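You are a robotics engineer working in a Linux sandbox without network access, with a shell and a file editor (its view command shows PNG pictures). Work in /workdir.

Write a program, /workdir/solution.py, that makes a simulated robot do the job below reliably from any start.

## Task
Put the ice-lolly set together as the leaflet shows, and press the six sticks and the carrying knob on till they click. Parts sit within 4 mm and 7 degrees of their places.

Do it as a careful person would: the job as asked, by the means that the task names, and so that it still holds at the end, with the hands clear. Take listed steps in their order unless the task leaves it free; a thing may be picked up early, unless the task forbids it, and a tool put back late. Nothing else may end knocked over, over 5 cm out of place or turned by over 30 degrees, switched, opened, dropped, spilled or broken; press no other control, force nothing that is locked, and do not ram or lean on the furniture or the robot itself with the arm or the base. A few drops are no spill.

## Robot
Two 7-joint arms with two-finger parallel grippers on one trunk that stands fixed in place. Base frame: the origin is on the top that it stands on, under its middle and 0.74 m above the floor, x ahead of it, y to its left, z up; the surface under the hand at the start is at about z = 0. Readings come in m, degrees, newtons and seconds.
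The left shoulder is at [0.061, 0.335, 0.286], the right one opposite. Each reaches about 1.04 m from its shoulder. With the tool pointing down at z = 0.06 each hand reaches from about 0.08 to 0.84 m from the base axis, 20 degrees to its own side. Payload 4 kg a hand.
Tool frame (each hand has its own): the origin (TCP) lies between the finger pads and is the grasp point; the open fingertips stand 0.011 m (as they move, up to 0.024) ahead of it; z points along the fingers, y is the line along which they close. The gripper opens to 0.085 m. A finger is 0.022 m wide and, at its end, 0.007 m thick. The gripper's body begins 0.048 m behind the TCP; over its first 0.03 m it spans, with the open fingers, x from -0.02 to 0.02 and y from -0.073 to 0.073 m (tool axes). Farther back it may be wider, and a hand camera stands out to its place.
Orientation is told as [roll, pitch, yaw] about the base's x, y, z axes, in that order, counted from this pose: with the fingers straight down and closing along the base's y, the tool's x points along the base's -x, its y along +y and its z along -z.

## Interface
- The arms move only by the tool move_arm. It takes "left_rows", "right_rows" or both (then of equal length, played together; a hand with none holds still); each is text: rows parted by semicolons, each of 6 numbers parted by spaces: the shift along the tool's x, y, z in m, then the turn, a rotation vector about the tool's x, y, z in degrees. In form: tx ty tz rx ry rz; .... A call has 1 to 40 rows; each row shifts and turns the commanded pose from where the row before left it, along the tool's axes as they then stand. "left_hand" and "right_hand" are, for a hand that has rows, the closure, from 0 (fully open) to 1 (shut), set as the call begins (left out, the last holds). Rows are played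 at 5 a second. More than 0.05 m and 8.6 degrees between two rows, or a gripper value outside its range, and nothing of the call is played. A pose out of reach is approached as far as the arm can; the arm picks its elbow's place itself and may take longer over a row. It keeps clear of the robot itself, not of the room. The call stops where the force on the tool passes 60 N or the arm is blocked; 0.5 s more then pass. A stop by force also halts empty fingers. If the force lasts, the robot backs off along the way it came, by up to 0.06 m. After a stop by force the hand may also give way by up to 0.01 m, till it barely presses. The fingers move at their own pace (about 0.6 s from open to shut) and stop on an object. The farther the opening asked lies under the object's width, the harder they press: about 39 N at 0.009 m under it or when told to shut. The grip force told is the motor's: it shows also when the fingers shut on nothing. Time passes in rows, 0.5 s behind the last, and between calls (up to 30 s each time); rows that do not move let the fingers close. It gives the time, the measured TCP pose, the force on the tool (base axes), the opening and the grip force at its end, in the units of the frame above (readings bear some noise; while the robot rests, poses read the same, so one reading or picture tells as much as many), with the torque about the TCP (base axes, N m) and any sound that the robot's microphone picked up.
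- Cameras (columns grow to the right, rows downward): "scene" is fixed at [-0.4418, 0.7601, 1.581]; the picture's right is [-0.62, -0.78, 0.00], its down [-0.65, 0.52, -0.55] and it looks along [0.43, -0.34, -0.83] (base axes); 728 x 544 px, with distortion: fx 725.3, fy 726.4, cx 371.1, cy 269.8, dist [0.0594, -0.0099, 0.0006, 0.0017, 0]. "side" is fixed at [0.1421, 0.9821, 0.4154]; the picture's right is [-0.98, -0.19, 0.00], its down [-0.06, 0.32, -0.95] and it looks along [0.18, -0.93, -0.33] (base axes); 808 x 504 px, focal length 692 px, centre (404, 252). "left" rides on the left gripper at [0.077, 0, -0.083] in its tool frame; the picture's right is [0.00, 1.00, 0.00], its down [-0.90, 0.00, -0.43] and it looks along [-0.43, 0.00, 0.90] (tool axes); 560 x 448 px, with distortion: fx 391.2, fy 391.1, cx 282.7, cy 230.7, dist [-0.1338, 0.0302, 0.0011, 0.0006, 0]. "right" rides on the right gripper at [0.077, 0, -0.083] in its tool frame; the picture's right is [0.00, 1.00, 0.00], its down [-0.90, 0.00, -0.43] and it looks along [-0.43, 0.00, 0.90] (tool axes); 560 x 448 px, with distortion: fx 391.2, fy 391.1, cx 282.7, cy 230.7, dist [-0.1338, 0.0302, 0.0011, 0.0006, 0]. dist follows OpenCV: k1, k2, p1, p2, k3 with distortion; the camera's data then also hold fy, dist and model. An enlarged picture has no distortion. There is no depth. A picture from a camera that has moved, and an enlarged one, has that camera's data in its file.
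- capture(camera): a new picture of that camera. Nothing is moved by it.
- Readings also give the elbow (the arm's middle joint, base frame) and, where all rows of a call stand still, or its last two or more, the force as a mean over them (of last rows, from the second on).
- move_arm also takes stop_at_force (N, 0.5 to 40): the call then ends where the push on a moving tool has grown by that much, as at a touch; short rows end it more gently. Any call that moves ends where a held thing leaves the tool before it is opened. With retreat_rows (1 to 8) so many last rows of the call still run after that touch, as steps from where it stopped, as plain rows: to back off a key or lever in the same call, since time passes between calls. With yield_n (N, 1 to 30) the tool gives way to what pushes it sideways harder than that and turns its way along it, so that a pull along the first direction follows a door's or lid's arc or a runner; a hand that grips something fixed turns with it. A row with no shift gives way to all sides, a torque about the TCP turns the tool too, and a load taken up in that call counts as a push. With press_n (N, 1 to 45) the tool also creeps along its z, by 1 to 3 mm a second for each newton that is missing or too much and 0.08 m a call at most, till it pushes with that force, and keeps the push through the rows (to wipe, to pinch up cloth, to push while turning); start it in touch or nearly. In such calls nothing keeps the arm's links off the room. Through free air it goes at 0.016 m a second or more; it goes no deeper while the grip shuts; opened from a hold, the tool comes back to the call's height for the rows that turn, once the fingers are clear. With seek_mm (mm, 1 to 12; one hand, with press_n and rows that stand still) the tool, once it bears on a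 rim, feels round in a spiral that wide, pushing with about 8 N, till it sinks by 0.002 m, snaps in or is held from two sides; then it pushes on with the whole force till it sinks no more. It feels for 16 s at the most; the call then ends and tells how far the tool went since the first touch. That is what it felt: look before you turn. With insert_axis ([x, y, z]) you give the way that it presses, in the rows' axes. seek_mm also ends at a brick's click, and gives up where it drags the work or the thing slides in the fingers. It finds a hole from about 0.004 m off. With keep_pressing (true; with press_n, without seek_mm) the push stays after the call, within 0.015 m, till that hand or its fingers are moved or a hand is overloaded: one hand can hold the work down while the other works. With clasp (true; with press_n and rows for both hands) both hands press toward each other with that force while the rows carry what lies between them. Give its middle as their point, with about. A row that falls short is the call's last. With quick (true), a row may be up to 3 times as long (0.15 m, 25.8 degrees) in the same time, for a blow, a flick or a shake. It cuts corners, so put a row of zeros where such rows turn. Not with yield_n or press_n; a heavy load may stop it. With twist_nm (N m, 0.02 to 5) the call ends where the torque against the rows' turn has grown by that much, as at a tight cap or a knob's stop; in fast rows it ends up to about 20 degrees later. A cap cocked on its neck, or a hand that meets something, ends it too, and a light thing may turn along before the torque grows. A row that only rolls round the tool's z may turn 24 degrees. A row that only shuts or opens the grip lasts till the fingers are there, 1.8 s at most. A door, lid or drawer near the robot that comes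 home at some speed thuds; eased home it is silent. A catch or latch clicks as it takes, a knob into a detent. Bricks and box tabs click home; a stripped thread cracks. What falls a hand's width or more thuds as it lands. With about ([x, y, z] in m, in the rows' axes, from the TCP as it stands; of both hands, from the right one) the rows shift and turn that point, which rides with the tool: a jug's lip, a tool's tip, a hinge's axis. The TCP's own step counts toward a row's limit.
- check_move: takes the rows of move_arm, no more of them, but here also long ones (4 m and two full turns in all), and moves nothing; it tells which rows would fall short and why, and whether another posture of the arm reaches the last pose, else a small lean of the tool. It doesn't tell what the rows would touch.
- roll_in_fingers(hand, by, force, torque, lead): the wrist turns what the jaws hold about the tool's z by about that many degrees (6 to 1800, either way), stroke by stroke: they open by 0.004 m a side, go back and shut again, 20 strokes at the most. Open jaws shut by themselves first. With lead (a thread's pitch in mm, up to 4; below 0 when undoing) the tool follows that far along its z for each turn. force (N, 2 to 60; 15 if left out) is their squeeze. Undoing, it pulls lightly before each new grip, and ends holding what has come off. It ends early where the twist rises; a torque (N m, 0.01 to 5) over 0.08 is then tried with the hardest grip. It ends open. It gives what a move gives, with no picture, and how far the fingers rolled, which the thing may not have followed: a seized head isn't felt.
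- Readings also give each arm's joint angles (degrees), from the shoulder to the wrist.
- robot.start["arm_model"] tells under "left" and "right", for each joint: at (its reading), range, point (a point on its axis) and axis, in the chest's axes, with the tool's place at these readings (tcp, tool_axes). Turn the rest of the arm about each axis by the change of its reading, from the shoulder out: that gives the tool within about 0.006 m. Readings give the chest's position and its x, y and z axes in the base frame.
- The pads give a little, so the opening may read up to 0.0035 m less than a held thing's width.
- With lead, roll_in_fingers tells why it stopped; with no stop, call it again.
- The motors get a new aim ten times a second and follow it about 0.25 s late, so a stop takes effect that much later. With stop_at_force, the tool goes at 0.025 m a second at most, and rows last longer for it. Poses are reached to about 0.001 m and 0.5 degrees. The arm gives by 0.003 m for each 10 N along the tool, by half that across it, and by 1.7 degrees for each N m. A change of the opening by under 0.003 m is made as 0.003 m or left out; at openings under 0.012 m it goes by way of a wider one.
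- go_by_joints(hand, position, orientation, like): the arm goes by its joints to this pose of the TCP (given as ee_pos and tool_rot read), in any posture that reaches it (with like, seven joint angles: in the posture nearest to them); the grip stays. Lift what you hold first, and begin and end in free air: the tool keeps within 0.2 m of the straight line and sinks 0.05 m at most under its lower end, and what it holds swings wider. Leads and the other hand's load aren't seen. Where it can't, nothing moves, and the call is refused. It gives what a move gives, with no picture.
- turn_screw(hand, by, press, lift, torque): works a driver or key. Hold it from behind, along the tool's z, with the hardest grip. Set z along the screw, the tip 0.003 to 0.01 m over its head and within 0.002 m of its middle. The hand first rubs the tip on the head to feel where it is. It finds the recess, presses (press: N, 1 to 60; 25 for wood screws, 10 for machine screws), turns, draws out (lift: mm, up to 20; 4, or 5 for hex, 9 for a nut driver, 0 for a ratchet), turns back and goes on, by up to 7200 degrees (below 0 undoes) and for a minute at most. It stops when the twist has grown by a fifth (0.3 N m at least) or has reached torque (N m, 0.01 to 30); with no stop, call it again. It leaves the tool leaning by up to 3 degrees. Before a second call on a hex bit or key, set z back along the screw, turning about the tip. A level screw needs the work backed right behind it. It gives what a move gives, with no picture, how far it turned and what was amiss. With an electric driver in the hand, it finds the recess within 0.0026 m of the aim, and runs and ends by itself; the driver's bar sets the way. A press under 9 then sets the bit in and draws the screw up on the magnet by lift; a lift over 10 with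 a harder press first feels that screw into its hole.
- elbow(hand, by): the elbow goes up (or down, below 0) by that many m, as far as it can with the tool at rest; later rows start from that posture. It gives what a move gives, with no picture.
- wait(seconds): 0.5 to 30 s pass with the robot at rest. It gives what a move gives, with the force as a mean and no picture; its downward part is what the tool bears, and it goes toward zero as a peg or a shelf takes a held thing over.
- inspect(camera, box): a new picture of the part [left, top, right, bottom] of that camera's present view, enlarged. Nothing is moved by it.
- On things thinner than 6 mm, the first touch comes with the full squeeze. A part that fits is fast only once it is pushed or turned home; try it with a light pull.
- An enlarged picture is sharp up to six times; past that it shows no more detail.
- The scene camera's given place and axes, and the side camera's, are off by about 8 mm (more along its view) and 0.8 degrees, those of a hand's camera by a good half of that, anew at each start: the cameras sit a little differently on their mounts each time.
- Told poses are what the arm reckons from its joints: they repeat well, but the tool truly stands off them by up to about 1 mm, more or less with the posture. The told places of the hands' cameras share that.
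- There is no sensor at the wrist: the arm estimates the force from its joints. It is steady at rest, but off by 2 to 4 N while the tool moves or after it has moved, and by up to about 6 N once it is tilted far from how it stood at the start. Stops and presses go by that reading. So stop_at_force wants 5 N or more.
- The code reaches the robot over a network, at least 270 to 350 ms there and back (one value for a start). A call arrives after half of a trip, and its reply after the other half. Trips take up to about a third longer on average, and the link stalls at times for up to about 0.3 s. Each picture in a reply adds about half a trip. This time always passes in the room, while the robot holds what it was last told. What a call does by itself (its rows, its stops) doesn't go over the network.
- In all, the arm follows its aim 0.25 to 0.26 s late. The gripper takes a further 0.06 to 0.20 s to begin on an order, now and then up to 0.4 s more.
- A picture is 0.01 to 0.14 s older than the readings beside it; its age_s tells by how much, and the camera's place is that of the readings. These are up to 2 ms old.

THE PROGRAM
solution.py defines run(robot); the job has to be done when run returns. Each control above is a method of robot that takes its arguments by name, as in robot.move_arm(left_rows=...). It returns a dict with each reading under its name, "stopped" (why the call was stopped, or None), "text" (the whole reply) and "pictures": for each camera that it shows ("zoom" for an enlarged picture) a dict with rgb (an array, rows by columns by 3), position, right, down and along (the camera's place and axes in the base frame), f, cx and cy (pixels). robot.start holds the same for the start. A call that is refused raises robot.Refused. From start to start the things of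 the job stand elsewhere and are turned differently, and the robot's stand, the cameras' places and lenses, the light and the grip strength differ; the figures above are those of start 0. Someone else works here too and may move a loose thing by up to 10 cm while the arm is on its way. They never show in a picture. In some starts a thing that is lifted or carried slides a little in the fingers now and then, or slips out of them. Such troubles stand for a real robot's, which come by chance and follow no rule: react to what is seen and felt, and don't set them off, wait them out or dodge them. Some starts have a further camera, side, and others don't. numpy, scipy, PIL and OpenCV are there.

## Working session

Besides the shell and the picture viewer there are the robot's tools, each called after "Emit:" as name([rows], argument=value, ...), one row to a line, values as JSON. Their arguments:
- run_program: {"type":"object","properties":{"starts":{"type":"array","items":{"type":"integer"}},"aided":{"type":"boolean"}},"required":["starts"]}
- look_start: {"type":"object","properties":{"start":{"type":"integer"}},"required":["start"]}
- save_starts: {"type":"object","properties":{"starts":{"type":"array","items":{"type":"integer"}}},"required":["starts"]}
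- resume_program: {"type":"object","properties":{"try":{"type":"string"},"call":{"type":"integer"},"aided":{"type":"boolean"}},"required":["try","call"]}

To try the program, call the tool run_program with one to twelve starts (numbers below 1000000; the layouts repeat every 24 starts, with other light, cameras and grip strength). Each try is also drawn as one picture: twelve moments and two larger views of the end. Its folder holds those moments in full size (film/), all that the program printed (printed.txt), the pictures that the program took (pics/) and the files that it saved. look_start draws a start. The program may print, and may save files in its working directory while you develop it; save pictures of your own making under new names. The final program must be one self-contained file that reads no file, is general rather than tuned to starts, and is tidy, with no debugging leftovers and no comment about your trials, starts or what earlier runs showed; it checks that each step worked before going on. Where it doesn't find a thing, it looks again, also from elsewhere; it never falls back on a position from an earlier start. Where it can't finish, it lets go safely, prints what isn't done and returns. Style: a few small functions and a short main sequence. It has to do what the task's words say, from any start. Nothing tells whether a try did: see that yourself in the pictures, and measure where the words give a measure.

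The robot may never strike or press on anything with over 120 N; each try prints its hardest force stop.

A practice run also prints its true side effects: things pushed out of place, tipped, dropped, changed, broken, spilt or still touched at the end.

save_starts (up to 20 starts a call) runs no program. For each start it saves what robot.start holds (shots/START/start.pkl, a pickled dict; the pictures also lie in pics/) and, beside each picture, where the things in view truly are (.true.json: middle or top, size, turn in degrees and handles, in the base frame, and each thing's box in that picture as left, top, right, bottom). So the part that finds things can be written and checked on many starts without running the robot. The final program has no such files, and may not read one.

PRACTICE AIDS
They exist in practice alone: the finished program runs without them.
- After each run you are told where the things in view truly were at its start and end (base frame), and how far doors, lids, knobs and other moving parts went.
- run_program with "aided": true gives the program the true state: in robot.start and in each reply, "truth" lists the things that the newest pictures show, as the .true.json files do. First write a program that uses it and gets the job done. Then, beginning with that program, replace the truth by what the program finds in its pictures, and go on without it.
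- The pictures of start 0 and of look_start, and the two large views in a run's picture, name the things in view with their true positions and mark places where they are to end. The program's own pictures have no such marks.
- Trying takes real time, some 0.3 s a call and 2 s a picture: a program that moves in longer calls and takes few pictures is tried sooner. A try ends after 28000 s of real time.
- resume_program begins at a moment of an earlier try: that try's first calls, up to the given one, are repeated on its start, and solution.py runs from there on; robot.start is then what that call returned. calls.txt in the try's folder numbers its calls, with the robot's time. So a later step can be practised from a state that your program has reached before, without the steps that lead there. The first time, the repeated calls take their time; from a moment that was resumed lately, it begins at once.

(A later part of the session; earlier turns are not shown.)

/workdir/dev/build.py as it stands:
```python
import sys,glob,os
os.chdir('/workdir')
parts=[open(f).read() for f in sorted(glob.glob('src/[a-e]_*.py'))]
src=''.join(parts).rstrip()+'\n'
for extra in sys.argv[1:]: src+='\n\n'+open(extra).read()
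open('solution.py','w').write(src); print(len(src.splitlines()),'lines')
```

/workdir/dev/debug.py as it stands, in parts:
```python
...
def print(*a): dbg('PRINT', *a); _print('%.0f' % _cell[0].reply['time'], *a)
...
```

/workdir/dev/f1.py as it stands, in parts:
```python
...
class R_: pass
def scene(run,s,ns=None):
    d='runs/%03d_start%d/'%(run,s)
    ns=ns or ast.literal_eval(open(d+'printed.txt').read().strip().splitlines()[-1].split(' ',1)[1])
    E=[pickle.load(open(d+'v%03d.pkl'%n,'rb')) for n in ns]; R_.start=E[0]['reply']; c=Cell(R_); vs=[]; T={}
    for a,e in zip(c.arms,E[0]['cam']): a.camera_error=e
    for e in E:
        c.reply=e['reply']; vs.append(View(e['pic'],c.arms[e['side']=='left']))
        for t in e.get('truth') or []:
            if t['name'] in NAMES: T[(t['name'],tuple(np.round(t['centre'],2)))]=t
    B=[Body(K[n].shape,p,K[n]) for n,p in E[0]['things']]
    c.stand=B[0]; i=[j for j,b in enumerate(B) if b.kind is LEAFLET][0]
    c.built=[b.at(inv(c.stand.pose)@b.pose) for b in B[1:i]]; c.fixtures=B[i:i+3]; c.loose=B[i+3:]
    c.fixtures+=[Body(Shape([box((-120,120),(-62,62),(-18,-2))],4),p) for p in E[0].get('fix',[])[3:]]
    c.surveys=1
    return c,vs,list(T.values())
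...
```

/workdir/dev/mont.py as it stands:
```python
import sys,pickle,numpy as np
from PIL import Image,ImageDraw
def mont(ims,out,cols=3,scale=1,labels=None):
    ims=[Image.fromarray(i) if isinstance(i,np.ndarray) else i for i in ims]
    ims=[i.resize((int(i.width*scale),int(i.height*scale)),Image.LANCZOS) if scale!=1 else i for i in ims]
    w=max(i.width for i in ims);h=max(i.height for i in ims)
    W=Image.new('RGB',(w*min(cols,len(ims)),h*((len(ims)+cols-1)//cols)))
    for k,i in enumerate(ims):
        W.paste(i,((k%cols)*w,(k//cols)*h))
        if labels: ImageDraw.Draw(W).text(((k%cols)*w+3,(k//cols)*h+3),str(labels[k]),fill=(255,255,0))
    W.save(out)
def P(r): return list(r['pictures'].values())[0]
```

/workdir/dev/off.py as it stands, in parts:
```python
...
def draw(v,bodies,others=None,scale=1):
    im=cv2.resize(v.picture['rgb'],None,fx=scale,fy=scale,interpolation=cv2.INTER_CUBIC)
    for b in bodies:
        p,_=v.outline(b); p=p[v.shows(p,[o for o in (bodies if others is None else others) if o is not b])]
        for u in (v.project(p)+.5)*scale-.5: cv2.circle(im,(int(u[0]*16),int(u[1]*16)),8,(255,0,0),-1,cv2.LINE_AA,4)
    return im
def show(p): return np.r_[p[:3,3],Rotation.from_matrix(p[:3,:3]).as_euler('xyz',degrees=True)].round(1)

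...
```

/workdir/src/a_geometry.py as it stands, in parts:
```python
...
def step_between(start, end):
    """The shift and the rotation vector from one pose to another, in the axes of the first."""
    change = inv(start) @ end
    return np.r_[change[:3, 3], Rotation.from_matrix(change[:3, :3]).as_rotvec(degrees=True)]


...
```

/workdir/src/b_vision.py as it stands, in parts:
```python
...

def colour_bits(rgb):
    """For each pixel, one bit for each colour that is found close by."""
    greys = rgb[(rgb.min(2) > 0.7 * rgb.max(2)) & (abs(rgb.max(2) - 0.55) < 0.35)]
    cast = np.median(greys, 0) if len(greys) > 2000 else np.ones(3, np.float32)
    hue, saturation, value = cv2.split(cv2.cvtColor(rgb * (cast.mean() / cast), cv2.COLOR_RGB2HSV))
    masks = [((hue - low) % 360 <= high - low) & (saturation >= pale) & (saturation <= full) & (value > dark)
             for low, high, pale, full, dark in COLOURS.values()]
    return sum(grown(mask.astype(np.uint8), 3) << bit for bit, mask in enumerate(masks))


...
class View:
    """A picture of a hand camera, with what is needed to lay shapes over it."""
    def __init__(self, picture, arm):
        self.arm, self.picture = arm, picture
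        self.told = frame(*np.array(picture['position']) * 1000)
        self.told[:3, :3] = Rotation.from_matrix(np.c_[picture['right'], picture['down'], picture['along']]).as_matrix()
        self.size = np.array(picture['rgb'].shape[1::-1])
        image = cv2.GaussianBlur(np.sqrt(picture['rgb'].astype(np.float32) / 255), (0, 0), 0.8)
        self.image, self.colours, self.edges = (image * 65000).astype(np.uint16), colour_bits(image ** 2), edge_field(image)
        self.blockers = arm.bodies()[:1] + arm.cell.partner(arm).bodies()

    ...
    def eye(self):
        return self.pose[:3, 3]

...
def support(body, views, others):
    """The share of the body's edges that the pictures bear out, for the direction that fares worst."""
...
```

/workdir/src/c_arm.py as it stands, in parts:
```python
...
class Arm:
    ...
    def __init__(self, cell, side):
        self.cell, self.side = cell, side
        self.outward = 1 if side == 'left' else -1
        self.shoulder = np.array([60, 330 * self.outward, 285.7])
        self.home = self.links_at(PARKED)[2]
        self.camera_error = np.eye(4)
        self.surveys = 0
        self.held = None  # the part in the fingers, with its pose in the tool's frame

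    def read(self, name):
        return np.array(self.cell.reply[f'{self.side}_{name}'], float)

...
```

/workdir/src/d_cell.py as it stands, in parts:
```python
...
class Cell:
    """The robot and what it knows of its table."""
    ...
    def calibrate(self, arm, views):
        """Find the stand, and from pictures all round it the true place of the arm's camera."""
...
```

View /workdir/v/a.png

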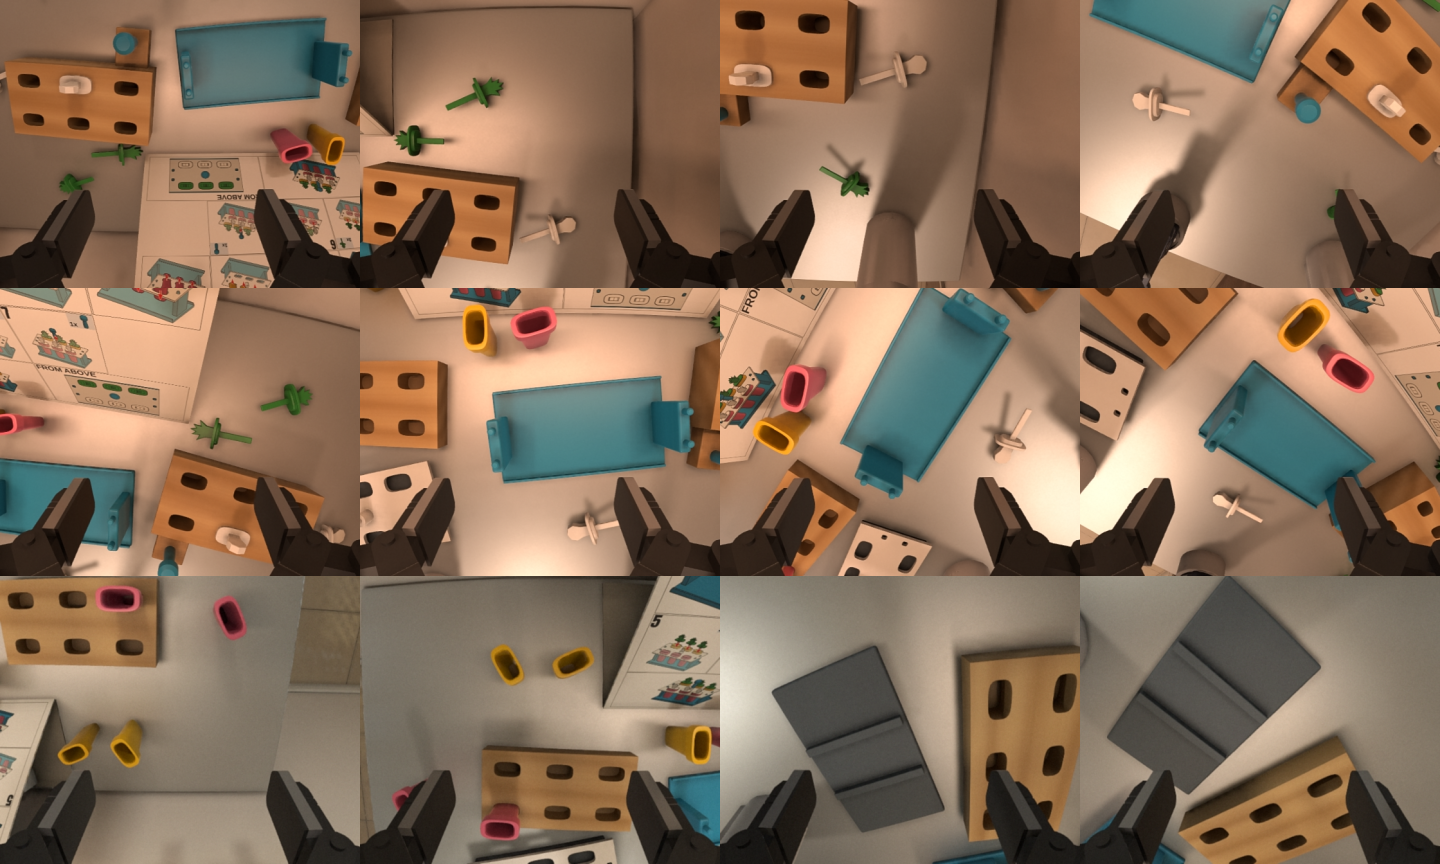

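```bash
cd /workdir; export OMP_NUM_THREADS=1 OPENBLAS_NUM_THREADS=1; cat > dev/q17.py <<'E'
import glob,cv2,numpy as np
from multiprocessing import Pool
def load(f):
    rgb=cv2.imread(f)[...,::-1]
    return (cv2.GaussianBlur(np.sqrt(rgb.astype(np.float32)/255),(0,0),0.8)**2)[::3,::3]
def old(rgb):
    g=rgb[(rgb.min(2)>.7*rgb.max(2))&(abs(rgb.max(2)-.55)<.35)]
    c=np.median(g,0) if len(g)>222 else np.ones(3); return c/c.mean()
def new(rgb,guess):
    e=rgb/guess; g=rgb[(e.min(2)>.7*e.max(2))&(abs(rgb.max(2)-.55)<.35)]
    c=np.median(g,0) if len(g)>222 else guess; return c/c.mean()
def prior(rgb):
    p=rgb[abs(rgb.max(2)-.55)<.35]; c=np.median(p/p.mean(1,keepdims=True),0); return c/c.mean()
def job(a):
    s,d,side=a
    fs=sorted(glob.glob(d+'/pics/*_%s.png'%side),key=lambda f:int(f.split('/')[-1].split('_')[0]))
    if len(fs)<12 or '000_' not in fs[0]: return
    I=[load(f) for f in fs[:45]]; p=prior(I[0]); N=np.array([new(i,p) for i in I]); O=np.array([old(i) for i in I]); m=np.median(N,0)
    lr=lambda c:np.log(c[...,2]/c[...,0])
    return (lr(m),lr(p)-lr(m),abs(lr(N)-lr(m)).max(),abs(lr(O)-lr(m)).max(),np.median(lr(O)-lr(N)),np.std(lr(N)),s,side)
R={}
for d in sorted(glob.glob('runs/0[12]*_start*')): R[int(d.split('start')[1])]=d
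rows=[r for r in Pool(4).map(job,[(s,d,x) for s,d in R.items() for x in ('left','right')]) if r]
print(len(rows))
for k,n in enumerate(('cast','prior err','new maxdev','old maxdev','old-new','std')):
    rows.sort(key=lambda r:r[k]); print(n,'median %.3f'%rows[len(rows)//2][k],' '.join('%d%s:%.2f'%(r[6],r[7][0],r[k]) for r in rows[:5]),'...',' '.join('%d%s:%.2f'%(r[6],r[7][0],r[k]) for r in rows[-6:]))
E
time python3 dev/q17.py; nproc; cat dev/debug.py | head -70; sed -n 1,30p dev/v5.py
```

```text
163
cast median -0.190 90r:-0.53 27r:-0.38 12r:-0.33 29r:-0.30 48r:-0.29 ... 88r:-0.13 74l:-0.11 24r:-0.09 6l:-0.09 72r:-0.08 92l:-0.06
prior err median -0.027 29l:-0.08 12l:-0.08 61l:-0.07 15l:-0.06 0l:-0.06 ... 88l:0.00 36r:0.00 86l:0.00 1r:0.01 90r:0.01 27r:0.01
new maxdev median 0.053 5l:0.03 25r:0.03 18r:0.03 1l:0.03 3l:0.03 ... 86l:0.08 91l:0.08 17l:0.09 90l:0.09 30l:0.10 27l:0.12
old maxdev median 0.052 25r:0.03 18r:0.03 1l:0.03 5l:0.03 10l:0.03 ... 86l:0.09 17l:0.09 90l:0.09 30l:0.10 27r:0.10 90r:0.76
old-new median 0.003 92l:0.00 6l:0.00 89l:0.00 24r:0.00 53l:0.00 ... 7l:0.01 29l:0.01 29r:0.02 12r:0.02 27r:0.06 90r:0.54
std median 0.023 36r:0.01 10l:0.02 18r:0.02 38l:0.02 78l:0.02 ... 86r:0.03 51l:0.03 88r:0.03 27r:0.03 90r:0.03 29l:0.04
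1
# ---- development only
import pickle as _pk, time as _tm, traceback as _tb, re as _re
_log = open('log.txt', 'w'); _n = [0]; _t0 = _tm.time(); _cell = []; _print = print; _truth = {}
def _show(p): return ' '.join('%.1f' % v for v in np.r_[p[:3, 3], Rotation.from_matrix(p[:3, :3]).as_euler('xyz', degrees=True)])
def _v(a): return ' '.join('%.1f' % v for v in a)
def dbg(*a): _print('%3d %5.0f' % (_n[0], _cell[0].reply['time'] if _cell else 0), *a, file=_log, flush=True)
def print(*a): dbg('PRINT', *a); _print('%.0f' % _cell[0].reply['time'], *a)
_init = Cell.__init__
def _i(s, r): _init(s, r); _cell.append(s)
Cell.__init__ = _i
_call = Cell.call
def _c(s, name, **k):
    _n[0] += 1; r = _call(s, name, **k)
    side = k.get('hand') or ('left' if 'left_rows' in k else 'right'); a = s.arms[side == 'left']
    extra = ' '.join('%s=%.2g' % (x[-5:], y) for x, y in k.items() if 'rows' not in x and x not in ('like', 'position', 'orientation', 'hand', 'insert_axis'))
    txt = [l for l in r['text'].splitlines() if not _re.match(r'(left|right|time|chest|head)', l)]
    dbg(' .', name.replace('move_arm', ''), side[0].upper(), k.get(side + '_rows', '').count(';') + 1, extra, _v(a.pose[:3, 3]), 'w%.1f' % a.opening, 'F', _v(a.read('ft_force')), 'q', str(a.read('joint angles').round().astype(int).tolist()).replace(' ', ''), 'ey%.0f' % (a.read('elbow')[1] * 1000), ' | '.join(txt))
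    return r
_play = Arm.play
def _pl(s, poses, *a, **k):
    r = _play(s, poses, *a, **k); e = step_between(poses[-1], s.pose)
    if norm(e[:3]) > 2.2 or norm(e[3:]) > 1: dbg('   off', _v(e))
    return r
Arm.play = _pl
Cell.call = _c
_cap = Arm.capture
def _cp(s):
    _n[0] += 1; r = s.cell.robot.capture(camera=s.side); v = View(r['pictures'][s.side], s); v.n = _n[0]; c = s.cell
    pack = lambda bs: [(b.kind.name, b.pose) for b in bs if b and b.kind]
    _pk.dump(dict(truth=r.get('truth'), fix=[b.pose for b in c.fixtures], side=s.side, pic=v.picture, reply={k: x for k, x in c.reply.items() if k != 'pictures'}, cam=[a.camera_error for a in c.arms], things=pack(c.things()), held=pack(s.load()), other=pack(c.partner(s).load())), open('v%03d.pkl' % v.n, 'wb'))
    return v
Arm.capture = _cp
def _draw(v, b, others, name):
    im = v.picture['rgb'].copy(); p, _ = v.outline(b); p = p[v.shows(p, others)]
    for u in v.project(p): cv2.circle(im, (int(u[0] * 16), int(u[1] * 16)), 8, (255, 0, 0), -1, cv2.LINE_AA, 4)
    cv2.imwrite('o%03d_%s.jpg' % (v.n, name.replace(' ', '_')), im[..., ::-1])
_refit = refit
def refit(body, views, others, slack, pivot=None):
    r = _refit(body, views, others, slack, pivot); b = r or body
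    dbg('refit', body.kind.name, 'v%d' % views[0].n, 'sup %.2f' % support(b, views, others), 'NONE' if r is None else 'd ' + _v(step_between(body.pose, r.pose)), 'at', _show(b.pose))
    for v in views if len(views) <= 3 else (): _draw(v, b, others, body.kind.name)
    return r
_best = best_of
def best_of(fits, views, others, *a):
    r = _best(fits, views, others, *a)
    if fits: dbg('best', fits[0].kind.name, 'v%d' % views[0].n, ['%.2f %s' % (support(b, views, others), _show(b.pose)) for b in r])
    return r
def _wrap(name, fmt):
    f = globals()[name]
    def g(*a, **k):
        t = _tm.time(); r = f(*a, **k); dbg(name, '%.1fs' % (_tm.time() - t), fmt(r, *a)); return r
    globals()[name] = g
_wrap('plan_picking', lambda r, *a: r[1] and ('%.0f' % r[0], r[1][0].kind.name, _show(r[1][0].pose), r[1][1].side, r[1][2].width, r[1][3], _show(r[1][4] @ TOOL_DOWN)))
_wrap('plan_handover', lambda r, *a: (_show(r[0] @ TOOL_DOWN), r[1].width))
_wrap('check_hold', lambda r, c, arm, v: _show(arm.held.pose @ TOOL_DOWN))
_wrap('target', lambda r, c, seat, v: _v(step_between(c.stand.pose @ seat.pose, r)))
_wrap('plan_putting_down', lambda r, *a: _show(r @ TOOL_DOWN))
_wrap('fallen_fits', lambda r, *a: len(r))
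_pt = Arm.plan_travel
def _ptr(s, goal, op):
    t = _tm.time()
    try: r = _pt(s, goal, op)
    except Setback:
        _pk.dump(dict(side=s.side, goal=goal, op=op, held=s.held and (s.held.kind.name, s.held.pose)), open('noway%03d.pkl' % _n[0], 'wb')); s.capture(); raise
    if len(r) > 2 or _tm.time() - t > 3: dbg('route %.0fs' % (_tm.time() - t), [_v(p[:3, 3]) for p in r])
    return r
Arm.plan_travel = _ptr
_wrap('room', lambda r, *a: a)
_run = run
def run(robot):
from off import *
K={k.name:k for k in NAMES.values()}
def cached(s):
    c,vs=load(sorted(glob.glob(f'runs/008_start{s}'))[-1]); ce,out=pickle.load(open(f'v/c{s}.pkl','rb'))
    for a,e in zip(c.arms,ce): a.camera_error=e
    return c,vs,[Body(K[n].shape,p,K[n]) for n,p,t in out if t],[Body(K[n].shape,p,K[n]) for n,p,t in out if not t]
def crop(v,b,others,half=55):
    im=draw(v,[b],others,2); u=(v.project(b.centre[None])[0]*2).astype(int); im=np.pad(im,((300,300),(300,300),(0,0)))
    u=u.clip(0,[1120,896]); return cv2.resize(im[u[1]+300-2*half:u[1]+300+2*half,u[0]+300-2*half:u[0]+300+2*half],(200,200))
if __name__=='__main__':
    ims=[];lab=[]
    for s in range(12):
        c,vs,good,bad=cached(s); sv=[v for v in vs if v.tag=='survey']
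        for b in bad:
            sc=support(b,sv,good)
            if sc>.36:
                v=max(sv,key=lambda v:support(b,[v],good)); ims.append(crop(v,b,good)); lab.append('%d %s %.2f z%d'%(s,b.kind.name,sc,b.pose[2,3]))
    mont(ims[:40],'v/a.png',8,labels=lab); print(len(ims))
real	1m37.734s
user	2m36.969s
sys	0m13.547s
```

```bash
cd /workdir; export OMP_NUM_THREADS=1 OPENBLAS_NUM_THREADS=1; cp -r src src_bak8; python3 - <<'E'
import sys; sys.path.insert(0,'dev'); from sub import *
sub('b_vision','''def colour_bits(rgb):
    """For each pixel, one bit for each colour that is found close by."""
    greys = rgb[(rgb.min(2) > 0.7 * rgb.max(2)) & (abs(rgb.max(2) - 0.55) < 0.35)]
    cast = np.median(greys, 0) if len(greys) > 2000 else np.ones(3, np.float32)
    hue, saturation, value = cv2.split(cv2.cvtColor(rgb * (cast.mean() / cast), cv2.COLOR_RGB2HSV))
''','''def colour_cast(rgb, guess, likeness):
    """The tint of grey things in the picture: the median of those pixels that are at least so like the guess."""
    even = rgb / guess
    greys = rgb[(even.min(2) >= likeness * even.max(2)) & (abs(rgb.max(2) - 0.55) < 0.35)]
    return np.median(greys / greys.mean(1, keepdims=True), 0) if len(greys) > 2000 else guess


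def colour_bits(rgb, usual_cast):
    """For each pixel, one bit for each colour that is found close by."""
    hue, saturation, value = cv2.split(cv2.cvtColor(np.float32(rgb / colour_cast(rgb, usual_cast, 0.7)),
                                                    cv2.COLOR_RGB2HSV))
''')
sub('b_vision','colour_bits(image ** 2), edge_field','colour_bits(image ** 2, arm.cast), edge_field')
sub('c_arm','''        self.camera_error = np.eye(4)
        self.surveys = 0
''','''        self.camera_error = np.eye(4)
        self.cast = colour_cast(cell.reply['pictures'][side]['rgb'] / 255, np.ones(3), 0)
        self.surveys = 0
''')
E
python3 - <<'E'
s=open('/workdir/dev/f1.py').read()
s=s.replace("R_.start=E[0]['reply']; c=Cell(R_)","R_.start=dict(E[0]['reply'],pictures={x:dict(rgb=cv2.imread(d+'pics/000_%s.png'%x)[...,::-1]) for x in ('left','right')}); c=Cell(R_)")
open('/workdir/dev/f1.py','w').write(s)
E
cat dev/off.py | head -40; grep -n "PRINT" runs/024_start90/log.txt | head -20
```

```text
"""offline harness"""
import sys,glob,pickle,json,time,os
sys.path.insert(0,'/workdir/dev'); os.chdir('/workdir')
from mont import mont
exec(compile(''.join(open(f).read() for f in sorted(glob.glob('src/[a-e]_*.py'))),'ALL','exec'))
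np.set_printoptions(suppress=True,linewidth=200,precision=2)
class FakeCell:
    def __init__(s): s.arms=[Arm(s,'left'),Arm(s,'right')]
    def partner(s,a): return s.arms[a is s.arms[0]]
def load(folder):
    c=FakeCell(); vs=[]
    for e in pickle.load(open(folder+'/log.pkl','rb')):
        c.reply=e['reply']; v=View(e['pic'],c.arms[e['side']=='right']); v.tag=e['tag']; vs.append(v)
    return c,vs
NAMES={'lolly stand':STAND,'lolly rack':RACK,'yellow lolly mould':YELLOW_MOULD,'pink lolly mould':PINK_MOULD,'green lolly stick':GREEN_STICK,'white lolly stick':WHITE_STICK,'carrying knob':KNOB,'leaflet':LEAFLET,'mould block':MOULD_BLOCK,'stick block':STICK_BLOCK}
def truebody(t):
    k=NAMES[t['name']]; p=frame(*np.array(t['centre'])*1000,roll=t['tilt'],yaw=t['yaw']+(90 if k is LEAFLET else 0))@frame(*-k.shape.centre)
    return Body(k.shape,p,k)
def truth(s):
    things={}
    for f in glob.glob(f'shots/{s%24}/pics/*.true.json'):
        for t in json.load(open(f))['things']: things[(t['name'],tuple(t['centre']))]=t
    return [truebody(t) for t in things.values() if t['name'] in NAMES]
def draw(v,bodies,others=None,scale=1):
    im=cv2.resize(v.picture['rgb'],None,fx=scale,fy=scale,interpolation=cv2.INTER_CUBIC)
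    for b in bodies:
        p,_=v.outline(b); p=p[v.shows(p,[o for o in (bodies if others is None else others) if o is not b])]
        for u in (v.project(p)+.5)*scale-.5: cv2.circle(im,(int(u[0]*16),int(u[1]*16)),8,(255,0,0),-1,cv2.LINE_AA,4)
    return im
def show(p): return np.r_[p[:3,3],Rotation.from_matrix(p[:3,:3]).as_euler('xyz',degrees=True)].round(1)

COL={'blue':(40,130,200),'green':(30,150,40),'pink':(230,80,140),'yellow':(220,190,0),'wood':(190,140,80),'white':(170,170,170)}
def plan_view(bodies,marks=(),sc=0.5):
    im=np.full((int(780*sc),int(1280*sc),3),255,np.uint8)
    P=lambda p:(np.c_[(700-p[:,1])*sc,(760-p[:,0])*sc]*16).astype(np.int32)
    for b in bodies:
        for piece in b.shape.pieces:
            cv2.polylines(im,[cv2.convexHull(P(apply(b.pose,piece)))],True,COL[b.kind.colour] if b.kind else (0,0,0),1,cv2.LINE_AA,4)
    for m in marks: cv2.circle(im,tuple(P(m.centre[None])[0].tolist()),int(60*sc*16),(255,0,0),1,cv2.LINE_AA,4)
    return im
25: 31    62 PRINT the right camera could not be calibrated
489:421   960 PRINT the green stick is not where it was
752:630  1478 PRINT the rack is not where it was
1031:886  2051 PRINT no white stick was found
1090:939  2200 PRINT no white stick can be taken hold of
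1159:1008  2389 PRINT no white stick was found
1211:1057  2530 PRINT no white stick was found
1287:1133  2727 PRINT no white stick was found
1360:1207  2924 PRINT no white stick was found
1415:1258  3070 PRINT no white stick was found
1490:1334  3265 PRINT no white stick was found
1558:1402  3451 PRINT no white stick was found
1611:1451  3592 PRINT no white stick was found
1684:1525  3784 PRINT no white stick was found
1736:1575  3931 PRINT no white stick was found
1794:1628  4083 PRINT no white stick was found
1868:1703  4281 PRINT no white stick was found
1873:1707  4320 PRINT Not done: white stick, white stick, knob
```

```bash
cd /workdir; export OMP_NUM_THREADS=1 OPENBLAS_NUM_THREADS=1; cat > dev/q18.py <<'E'
from f1 import *
def calib(run,s,ns):
    d='runs/%03d_start%d/'%(run,s); E=[pickle.load(open(d+'v%03d.pkl'%n,'rb')) for n in ns]
    R_.start=dict(E[0]['reply'],pictures={x:dict(rgb=cv2.imread(d+'pics/000_%s.png'%x)[...,::-1]) for x in ('left','right')}); c=Cell(R_); vs=[]
    for e in E:
        c.reply=e['reply']; vs.append(View(e['pic'],c.arms[e['side']=='left']))
    arm=vs[0].arm; it=iter(vs[4:]); c.look=lambda *a:next(it)
    try: c.calibrate(arm,vs[:4])
    except Setback as e: print('SETBACK',e)
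    print(s,arm.side,arm.cast.round(2),'err',step_between(np.eye(4),arm.camera_error).round(2),'stand',show(c.stand.pose),'sup',np.round([support(c.stand,[v],[]) for v in vs[4:]],2))
    return c,vs
if __name__=='__main__':
    d='runs/024_start90/'; ns=sorted(int(f.split('/v')[-1][:-4]) for f in glob.glob(d+'v*.pkl')); print(ns[:26])
    c,vs=calib(24,90,ns[:8]); calib(24,90,ns[8:16]); calib(24,90,ns[16:24])
    ims=[draw(v,[c.stand],[c.stand]) for v in vs[4:]]
    for v in vs[:4]:
        im=np.zeros_like(v.picture['rgb'])
        for bit,col in enumerate(((0,0,255),(0,200,0),(255,0,150),(255,255,0),(120,70,0),(90,90,90))): im=np.maximum(im,(v.colours>>bit&1)[...,None]*np.uint8(col))
        ims.append(im)
    mont([cv2.resize(i,(400,320),interpolation=cv2.INTER_AREA) for i in ims],'v/a.png',4)
E
cd dev; python3 q18.py; grep -i "stand" ../runs/024_start90/printed.txt | head -3
```

```text
[6, 9, 13, 16, 19, 22, 27, 31, 45, 48, 52, 55, 59, 62, 67, 71, 78, 81, 85, 88, 91, 94, 98, 102, 111, 120]
90 right [1.27 0.97 0.76] err [  6.14  -0.08 -10.02   0.17  -0.43   0.33] stand [341.2  93.3   0.   -0.   -0.  -84.6] sup [0.54 0.38 0.53 0.56]
90 right [1.27 0.97 0.76] err [  5.22   0.25 -10.31   0.24  -0.28   0.31] stand [341.2  93.5   0.    0.   -0.  -84.6] sup [0.58 0.41 0.42 0.45]
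90 left [1.13 1.01 0.87] err [ 1.52 -1.78 -1.1  -0.44 -0.51 -0.22] stand [342.2  92.5   0.    0.   -0.  -84.7] sup [0.57 0.4  0.52 0.53]
```

View /workdir/v/a.png

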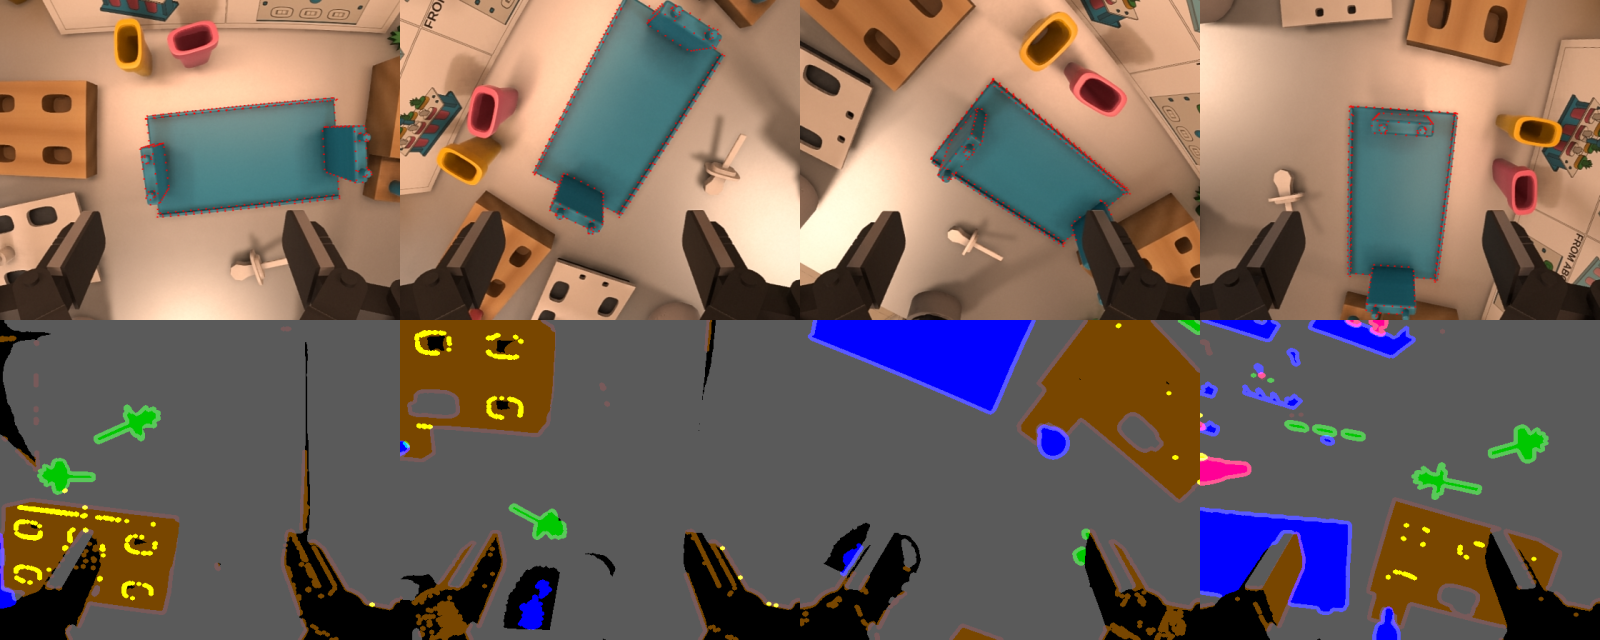

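```bash
cd /workdir; python3 dev/build.py dev/debug.py; python3 -c "import ast;ast.parse(open('solution.py').read())"; awk 'length>120' src/*.py | wc -l
```

```text
1669 lines
0
```

Emit:
run_program(starts=[90,253,216,234,279,207])

```text
start 90: the program ran to its end; ended at 1239 s after 577 calls; force stops 0; side effects: none; picture: runs/029_start90/film.png
truly, at the start (base frame, m): lolly stand middle [0.341, 0.094, 0.049], turned -85.0 degrees; lolly rack middle [0.216, 0.417, 0.037], turned -78.0 degrees; pink lolly mould middle [0.356, 0.475, 0.051], turned -93.0 degrees; pink lolly mould middle [0.378, 0.601, 0.043], turned -153.0 degrees; pink lolly mould middle [0.465, 0.157, 0.043], turned 106.0 degrees; yellow lolly mould middle [0.461, 0.22, 0.043], turned 1.0 degrees; yellow lolly mould middle [0.559, 0.463, 0.043], turned 29.0 degrees; yellow lolly mould middle [0.561, 0.385, 0.043], turned -65.0 degrees; white lolly stick middle [0.36, -0.176, 0.055], turned -97.0 degrees; white lolly stick middle [0.198, 0.07, 0.015], turned -161.0 degrees; white lolly stick middle [0.352, -0.343, 0.015], turned 14.0 degrees; green lolly stick middle [0.18, -0.262, 0.015], turned -42.0 degrees; green lolly stick middle [0.565, -0.234, 0.015], turned 25.0 degrees; green lolly stick middle [0.496, -0.14, 0.015], turned 179.0 degrees; carrying knob middle [0.305, -0.095, 0.061], turned -97.0 degrees; mould block middle [0.384, 0.399, 0.018], turned -93.0 degrees
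truly, at the end (base frame, m): lolly stand middle [0.343, 0.094, 0.049], turned -85.0 degrees; lolly rack middle [0.343, 0.094, 0.104], turned -85.0 degrees; pink lolly mould middle [0.304, 0.091, 0.064], turned -84.0 degrees; pink lolly mould middle [0.31, 0.025, 0.064], turned 96.0 degrees; pink lolly mould middle [0.297, 0.155, 0.064], turned 95.0 degrees; yellow lolly mould middle [0.384, 0.097, 0.064], turned 95.0 degrees; yellow lolly mould middle [0.377, 0.164, 0.064], turned -85.0 degrees; yellow lolly mould middle [0.39, 0.032, 0.064], turned 95.0 degrees; white lolly stick middle [0.297, 0.157, 0.1], turned -85.0 degrees; white lolly stick middle [0.304, 0.089, 0.1], turned 95.0 degrees; white lolly stick middle [0.31, 0.025, 0.1], turned 95.0 degrees; green lolly stick middle [0.377, 0.163, 0.101], turned 95.0 degrees; green lolly stick middle [0.384, 0.097, 0.101], turned 93.0 degrees; green lolly stick middle [0.39, 0.031, 0.101], turned 95.0 degrees; carrying knob middle [0.343, 0.094, 0.142], turned -60.0 degrees; leaflet middle [0.596, 0.348, 0.833], turned -90.0 degrees
181 a part slipped out of the fingers
830 the green stick has to be laid down in the open first
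1238 The set is put together.
real 2144

start 253: the program ran to its end; ended at 1065 s after 501 calls; force stops 0; side effects: none; picture: runs/029_start253/film.png
truly, at the start (base frame, m): lolly stand middle [0.285, 0.07, 0.049], turned -90.0 degrees; lolly rack middle [0.208, 0.33, 0.037], turned -89.0 degrees; pink lolly mould middle [0.392, 0.495, 0.043], turned -124.0 degrees; pink lolly mould middle [0.448, 0.349, 0.043], turned -86.0 degrees; pink lolly mould middle [0.386, 0.34, 0.051], turned -90.0 degrees; yellow lolly mould middle [0.406, 0.132, 0.043], turned 54.0 degrees; yellow lolly mould middle [0.522, 0.454, 0.043], turned 15.0 degrees; yellow lolly mould middle [0.168, 0.145, 0.043], turned 169.0 degrees; white lolly stick middle [0.325, -0.2, 0.055], turned -90.0 degrees; white lolly stick middle [0.163, -0.033, 0.015], turned 83.0 degrees; white lolly stick middle [0.397, -0.06, 0.015], turned -116.0 degrees; green lolly stick middle [0.168, 0.07, 0.015], turned -123.0 degrees; green lolly stick middle [0.188, -0.23, 0.015], turned 35.0 degrees; green lolly stick middle [0.362, -0.39, 0.015], turned 175.0 degrees; carrying knob middle [0.261, -0.125, 0.061], turned -90.0 degrees; leaflet middle [0.55, 0.07, 0.133], turned -90.0 degrees
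truly, at the end (base frame, m): lolly stand middle [0.286, 0.07, 0.049], turned -90.0 degrees; lolly rack middle [0.286, 0.071, 0.104], turned -90.0 degrees; pink lolly mould middle [0.247, 0.136, 0.064], turned 89.0 degrees; pink lolly mould middle [0.247, 0.004, 0.064], turned -90.0 degrees; pink lolly mould middle [0.247, 0.07, 0.064], turned -90.0 degrees; yellow lolly mould middle [0.326, 0.071, 0.064], turned 90.0 degrees; yellow lolly mould middle [0.327, 0.137, 0.064], turned -90.0 degrees; yellow lolly mould middle [0.327, 0.004, 0.064], turned 89.0 degrees; white lolly stick middle [0.247, 0.137, 0.1], turned -91.0 degrees; white lolly stick middle [0.247, 0.004, 0.1], turned 90.0 degrees; white lolly stick middle [0.247, 0.07, 0.1], turned 91.0 degrees; green lolly stick middle [0.327, 0.003, 0.101], turned 90.0 degrees; green lolly stick middle [0.326, 0.073, 0.101], turned 90.0 degrees; green lolly stick middle [0.327, 0.136, 0.101], turned 91.0 degrees; carrying knob middle [0.286, 0.071, 0.142], turned -62.0 degrees; leaflet middle [0.546, 0.298, 0.833], turned -90.0 degrees
181 the white stick lies otherwise than it seemed
1065 The set is put together.
real 1761

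start 216: the program ran to its end; ended at 1862 s after 814 calls; force stops 0; side effects: none; picture: runs/029_start216/film.png
truly, at the start (base frame, m): lolly stand middle [0.335, 0.07, 0.049], turned -90.0 degrees; lolly rack middle [0.227, 0.37, 0.037], turned -104.0 degrees; pink lolly mould middle [0.446, 0.134, 0.043], turned 64.0 degrees; pink lolly mould middle [0.217, 0.154, 0.043], turned -117.0 degrees; pink lolly mould middle [0.576, 0.358, 0.043], turned 156.0 degrees; yellow lolly mould middle [0.368, 0.337, 0.051], turned -95.0 degrees; yellow lolly mould middle [0.428, 0.467, 0.043], turned -130.0 degrees; yellow lolly mould middle [0.45, 0.018, 0.043], turned 105.0 degrees; white lolly stick middle [0.375, -0.2, 0.055], turned -90.0 degrees; white lolly stick middle [0.164, 0.036, 0.015], turned -143.0 degrees; white lolly stick middle [0.232, -0.094, 0.015], turned 82.0 degrees; green lolly stick middle [0.513, -0.326, 0.015], turned -14.0 degrees; green lolly stick middle [0.533, -0.213, 0.015], turned 15.0 degrees; green lolly stick middle [0.206, -0.196, 0.015], turned 90.0 degrees; carrying knob middle [0.311, -0.125, 0.061], turned -90.0 degrees; stick block middle [0.378, -0.2, 0.031], turned -90.0 degrees
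truly, at the end (base frame, m): lolly stand middle [0.337, 0.044, 0.049], turned -94.0 degrees; lolly rack middle [0.337, 0.043, 0.104], turned -94.0 degrees; pink lolly mould middle [0.298, 0.047, 0.064], turned 86.0 degrees; pink lolly mould middle [0.293, -0.02, 0.064], turned -94.0 degrees; pink lolly mould middle [0.301, 0.112, 0.064], turned 87.0 degrees; yellow lolly mould middle [0.377, 0.042, 0.064], turned -94.0 degrees; yellow lolly mould middle [0.381, 0.107, 0.064], turned 86.0 degrees; yellow lolly mould middle [0.478, 0.542, 0.021], turned 110.0 degrees; white lolly stick middle [0.375, -0.2, 0.055], turned -90.0 degrees; white lolly stick middle [0.164, 0.036, 0.015], turned -143.0 degrees; white lolly stick middle [0.232, -0.094, 0.015], turned 82.0 degrees; green lolly stick middle [0.452, 0.568, 0.024], turned 116.0 degrees; green lolly stick middle [0.381, 0.107, 0.101], turned 87.0 degrees; green lolly stick middle [0.378, 0.042, 0.101], turned 85.0 degrees; carrying knob middle [0.311, -0.125, 0.061], turned -90.0 degrees; leaflet middle [0.596, 0.298, 0.833], turned -90.0 degrees
303 a part slipped out of the fingers
887 the green stick did not go home in its seat
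913 the green stick has slid in the left hand
964 the rack is not where it was
1032 the green stick is not where it was
1196 the green stick has to be laid down in the open first
1220 the green stick is not where it was
1272 no green stick was found
1353 no green stick was found
1431 no green stick was found
1507 no green stick was found
1588 no green stick was found
1668 no green stick was found
1744 no green stick was found
1826 no green stick was found
1862 Not done: green stick, white stick, white stick, white stick, knob
real 2983

start 234: the program ran to its end; ended at 1110 s after 547 calls; force stops 0; side effects: none; picture: runs/029_start234/film.png
truly, at the start (base frame, m): lolly stand middle [0.341, 0.094, 0.049], turned -85.0 degrees; lolly rack middle [0.216, 0.417, 0.037], turned -78.0 degrees; pink lolly mould middle [0.356, 0.475, 0.051], turned -93.0 degrees; pink lolly mould middle [0.378, 0.601, 0.043], turned -153.0 degrees; pink lolly mould middle [0.465, 0.157, 0.043], turned 106.0 degrees; yellow lolly mould middle [0.461, 0.22, 0.043], turned 1.0 degrees; yellow lolly mould middle [0.559, 0.463, 0.043], turned 29.0 degrees; yellow lolly mould middle [0.561, 0.385, 0.043], turned -65.0 degrees; white lolly stick middle [0.36, -0.176, 0.055], turned -97.0 degrees; white lolly stick middle [0.198, 0.07, 0.015], turned -161.0 degrees; white lolly stick middle [0.352, -0.343, 0.015], turned 14.0 degrees; green lolly stick middle [0.18, -0.262, 0.015], turned -42.0 degrees; green lolly stick middle [0.565, -0.234, 0.015], turned 25.0 degrees; green lolly stick middle [0.496, -0.14, 0.015], turned 179.0 degrees; carrying knob middle [0.305, -0.095, 0.061], turned -97.0 degrees; stick block middle [0.363, -0.177, 0.031], turned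 -97.0 degrees
truly, at the end (base frame, m): lolly stand middle [0.343, 0.093, 0.049], turned -85.0 degrees; lolly rack middle [0.344, 0.092, 0.104], turned -85.0 degrees; pink lolly mould middle [0.304, 0.088, 0.064], turned -85.0 degrees; pink lolly mould middle [0.31, 0.023, 0.064], turned 95.0 degrees; pink lolly mould middle [0.298, 0.154, 0.064], turned 95.0 degrees; yellow lolly mould middle [0.384, 0.095, 0.064], turned 95.0 degrees; yellow lolly mould middle [0.378, 0.162, 0.064], turned -84.0 degrees; yellow lolly mould middle [0.39, 0.03, 0.064], turned 94.0 degrees; white lolly stick middle [0.298, 0.155, 0.1], turned -85.0 degrees; white lolly stick middle [0.305, 0.087, 0.1], turned 96.0 degrees; white lolly stick middle [0.31, 0.024, 0.1], turned 96.0 degrees; green lolly stick middle [0.378, 0.162, 0.101], turned 96.0 degrees; green lolly stick middle [0.384, 0.095, 0.101], turned 95.0 degrees; green lolly stick middle [0.39, 0.03, 0.101], turned 97.0 degrees; carrying knob middle [0.344, 0.092, 0.142], turned -90.0 degrees
639 the green stick has to be laid down in the open first
863 the rack is not where it was
1110 The set is put together.
real 1841

start 279: the program ran to its end; ended at 1333 s after 616 calls; force stops 0; side effects: none; picture: runs/029_start279/film.png
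truly, at the start (base frame, m): lolly stand middle [0.323, 0.034, 0.049], turned -90.0 degrees; lolly rack middle [0.215, 0.312, 0.037], turned -78.0 degrees; pink lolly mould middle [0.567, 0.366, 0.043], turned 146.0 degrees; pink lolly mould middle [0.291, 0.492, 0.043], turned 160.0 degrees; pink lolly mould middle [0.436, 0.29, 0.051], turned -90.0 degrees; yellow lolly mould middle [0.185, 0.036, 0.043], turned -64.0 degrees; yellow lolly mould middle [0.419, 0.473, 0.043], turned -132.0 degrees; yellow lolly mould middle [0.446, -0.078, 0.043], turned -46.0 degrees; white lolly stick middle [0.375, -0.25, 0.055], turned -90.0 degrees; white lolly stick middle [0.173, -0.068, 0.015], turned 118.0 degrees; white lolly stick middle [0.398, -0.435, 0.015], turned -65.0 degrees; green lolly stick middle [0.452, 0.065, 0.015], turned -2.0 degrees; green lolly stick middle [0.245, -0.28, 0.015], turned 8.0 degrees; green lolly stick middle [0.529, -0.284, 0.015], turned -29.0 degrees; carrying knob middle [0.311, -0.175, 0.061], turned -90.0 degrees; mould block middle [0.405, 0.29, 0.018], turned -90.0 degrees
truly, at the end (base frame, m): lolly stand middle [0.324, 0.035, 0.049], turned -90.0 degrees; lolly rack middle [0.325, 0.035, 0.104], turned -90.0 degrees; pink lolly mould middle [0.286, 0.101, 0.064], turned 90.0 degrees; pink lolly mould middle [0.284, -0.031, 0.064], turned 90.0 degrees; pink lolly mould middle [0.285, 0.036, 0.064], turned -90.0 degrees; yellow lolly mould middle [0.365, 0.1, 0.064], turned -90.0 degrees; yellow lolly mould middle [0.365, 0.035, 0.064], turned -90.0 degrees; yellow lolly mould middle [0.365, -0.031, 0.064], turned -90.0 degrees; white lolly stick middle [0.286, 0.101, 0.1], turned -91.0 degrees; white lolly stick middle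 [0.285, 0.037, 0.1], turned 90.0 degrees; white lolly stick middle [0.284, -0.032, 0.1], turned 90.0 degrees; green lolly stick middle [0.365, -0.031, 0.101], turned 90.0 degrees; green lolly stick middle [0.365, 0.035, 0.101], turned 90.0 degrees; green lolly stick middle [0.365, 0.101, 0.101], turned 90.0 degrees; carrying knob middle [0.325, 0.035, 0.142], turned -89.0 degrees; leaflet middle [0.596, 0.248, 0.833], turned -90.0 degrees
271 a part slipped out of the fingers
1131 the white stick has slid in the right hand
1154 the left hand did not get hold of the white stick
1167 the white stick has slid in the right hand
1333 The set is put together.
real 2275

start 207: the program ran to its end; ended at 2774 s after 1167 calls; force stops 0; side effects: none; picture: runs/029_start207/film.png
truly, at the start (base frame, m): lolly stand middle [0.323, 0.034, 0.049], turned -90.0 degrees; lolly rack middle [0.215, 0.312, 0.037], turned -78.0 degrees; pink lolly mould middle [0.567, 0.366, 0.043], turned 146.0 degrees; pink lolly mould middle [0.291, 0.492, 0.043], turned 160.0 degrees; pink lolly mould middle [0.436, 0.29, 0.051], turned -90.0 degrees; yellow lolly mould middle [0.185, 0.036, 0.043], turned -64.0 degrees; yellow lolly mould middle [0.419, 0.473, 0.043], turned -132.0 degrees; yellow lolly mould middle [0.446, -0.078, 0.043], turned -46.0 degrees; white lolly stick middle [0.375, -0.25, 0.055], turned -90.0 degrees; white lolly stick middle [0.173, -0.068, 0.015], turned 118.0 degrees; white lolly stick middle [0.398, -0.435, 0.015], turned -65.0 degrees; green lolly stick middle [0.452, 0.065, 0.015], turned -2.0 degrees; green lolly stick middle [0.245, -0.28, 0.015], turned 8.0 degrees; green lolly stick middle [0.529, -0.284, 0.015],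 turned -29.0 degrees; carrying knob middle [0.311, -0.175, 0.061], turned -90.0 degrees; mould block middle [0.405, 0.29, 0.018], turned -90.0 degrees
truly, at the end (base frame, m): lolly stand middle [0.324, 0.037, 0.049], turned -91.0 degrees; lolly rack middle [0.324, 0.038, 0.104], turned -91.0 degrees; pink lolly mould middle [0.286, 0.104, 0.064], turned 89.0 degrees; pink lolly mould middle [0.57, -0.309, 0.043], turned 0.0 degrees; pink lolly mould middle [0.285, 0.038, 0.064], turned -91.0 degrees; yellow lolly mould middle [0.364, -0.029, 0.064], turned -92.0 degrees; yellow lolly mould middle [0.365, 0.037, 0.064], turned -90.0 degrees; yellow lolly mould middle [0.366, 0.103, 0.064], turned -90.0 degrees; white lolly stick middle [0.286, 0.106, 0.1], turned -91.0 degrees; white lolly stick middle [0.571, -0.309, 0.079], turned 0.0 degrees; white lolly stick middle [0.285, 0.038, 0.1], turned 89.0 degrees; green lolly stick middle [0.364, -0.028, 0.101], turned 88.0 degrees; green lolly stick middle [0.365, 0.039, 0.101], turned 89.0 degrees; green lolly stick middle [0.366, 0.102, 0.101], turned 89.0 degrees; carrying knob middle [0.311, -0.175, 0.061], turned -90.0 degrees; leaflet middle [0.596, 0.248, 0.833], turned -90.0 degrees
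428 the pink mould did not go home in its seat
794 a part slipped out of the fingers
1186 the white stick has to be laid down in the open first
1206 the white stick lies otherwise than it seemed
1332 the white stick did not go home in its seat
1349 the white stick is not where it was
1465 no white stick was found
1544 no white stick was found
1736 the white stick is not where it was
1855 no white stick was found
1996 no white stick can be taken hold of
2173 the white stick is not where it was
2292 no white stick was found
2452 the white stick is not where it was
2616 the white stick is not where it was
2734 no white stick was found
2774 Not done: white stick, knob
real 4087
```

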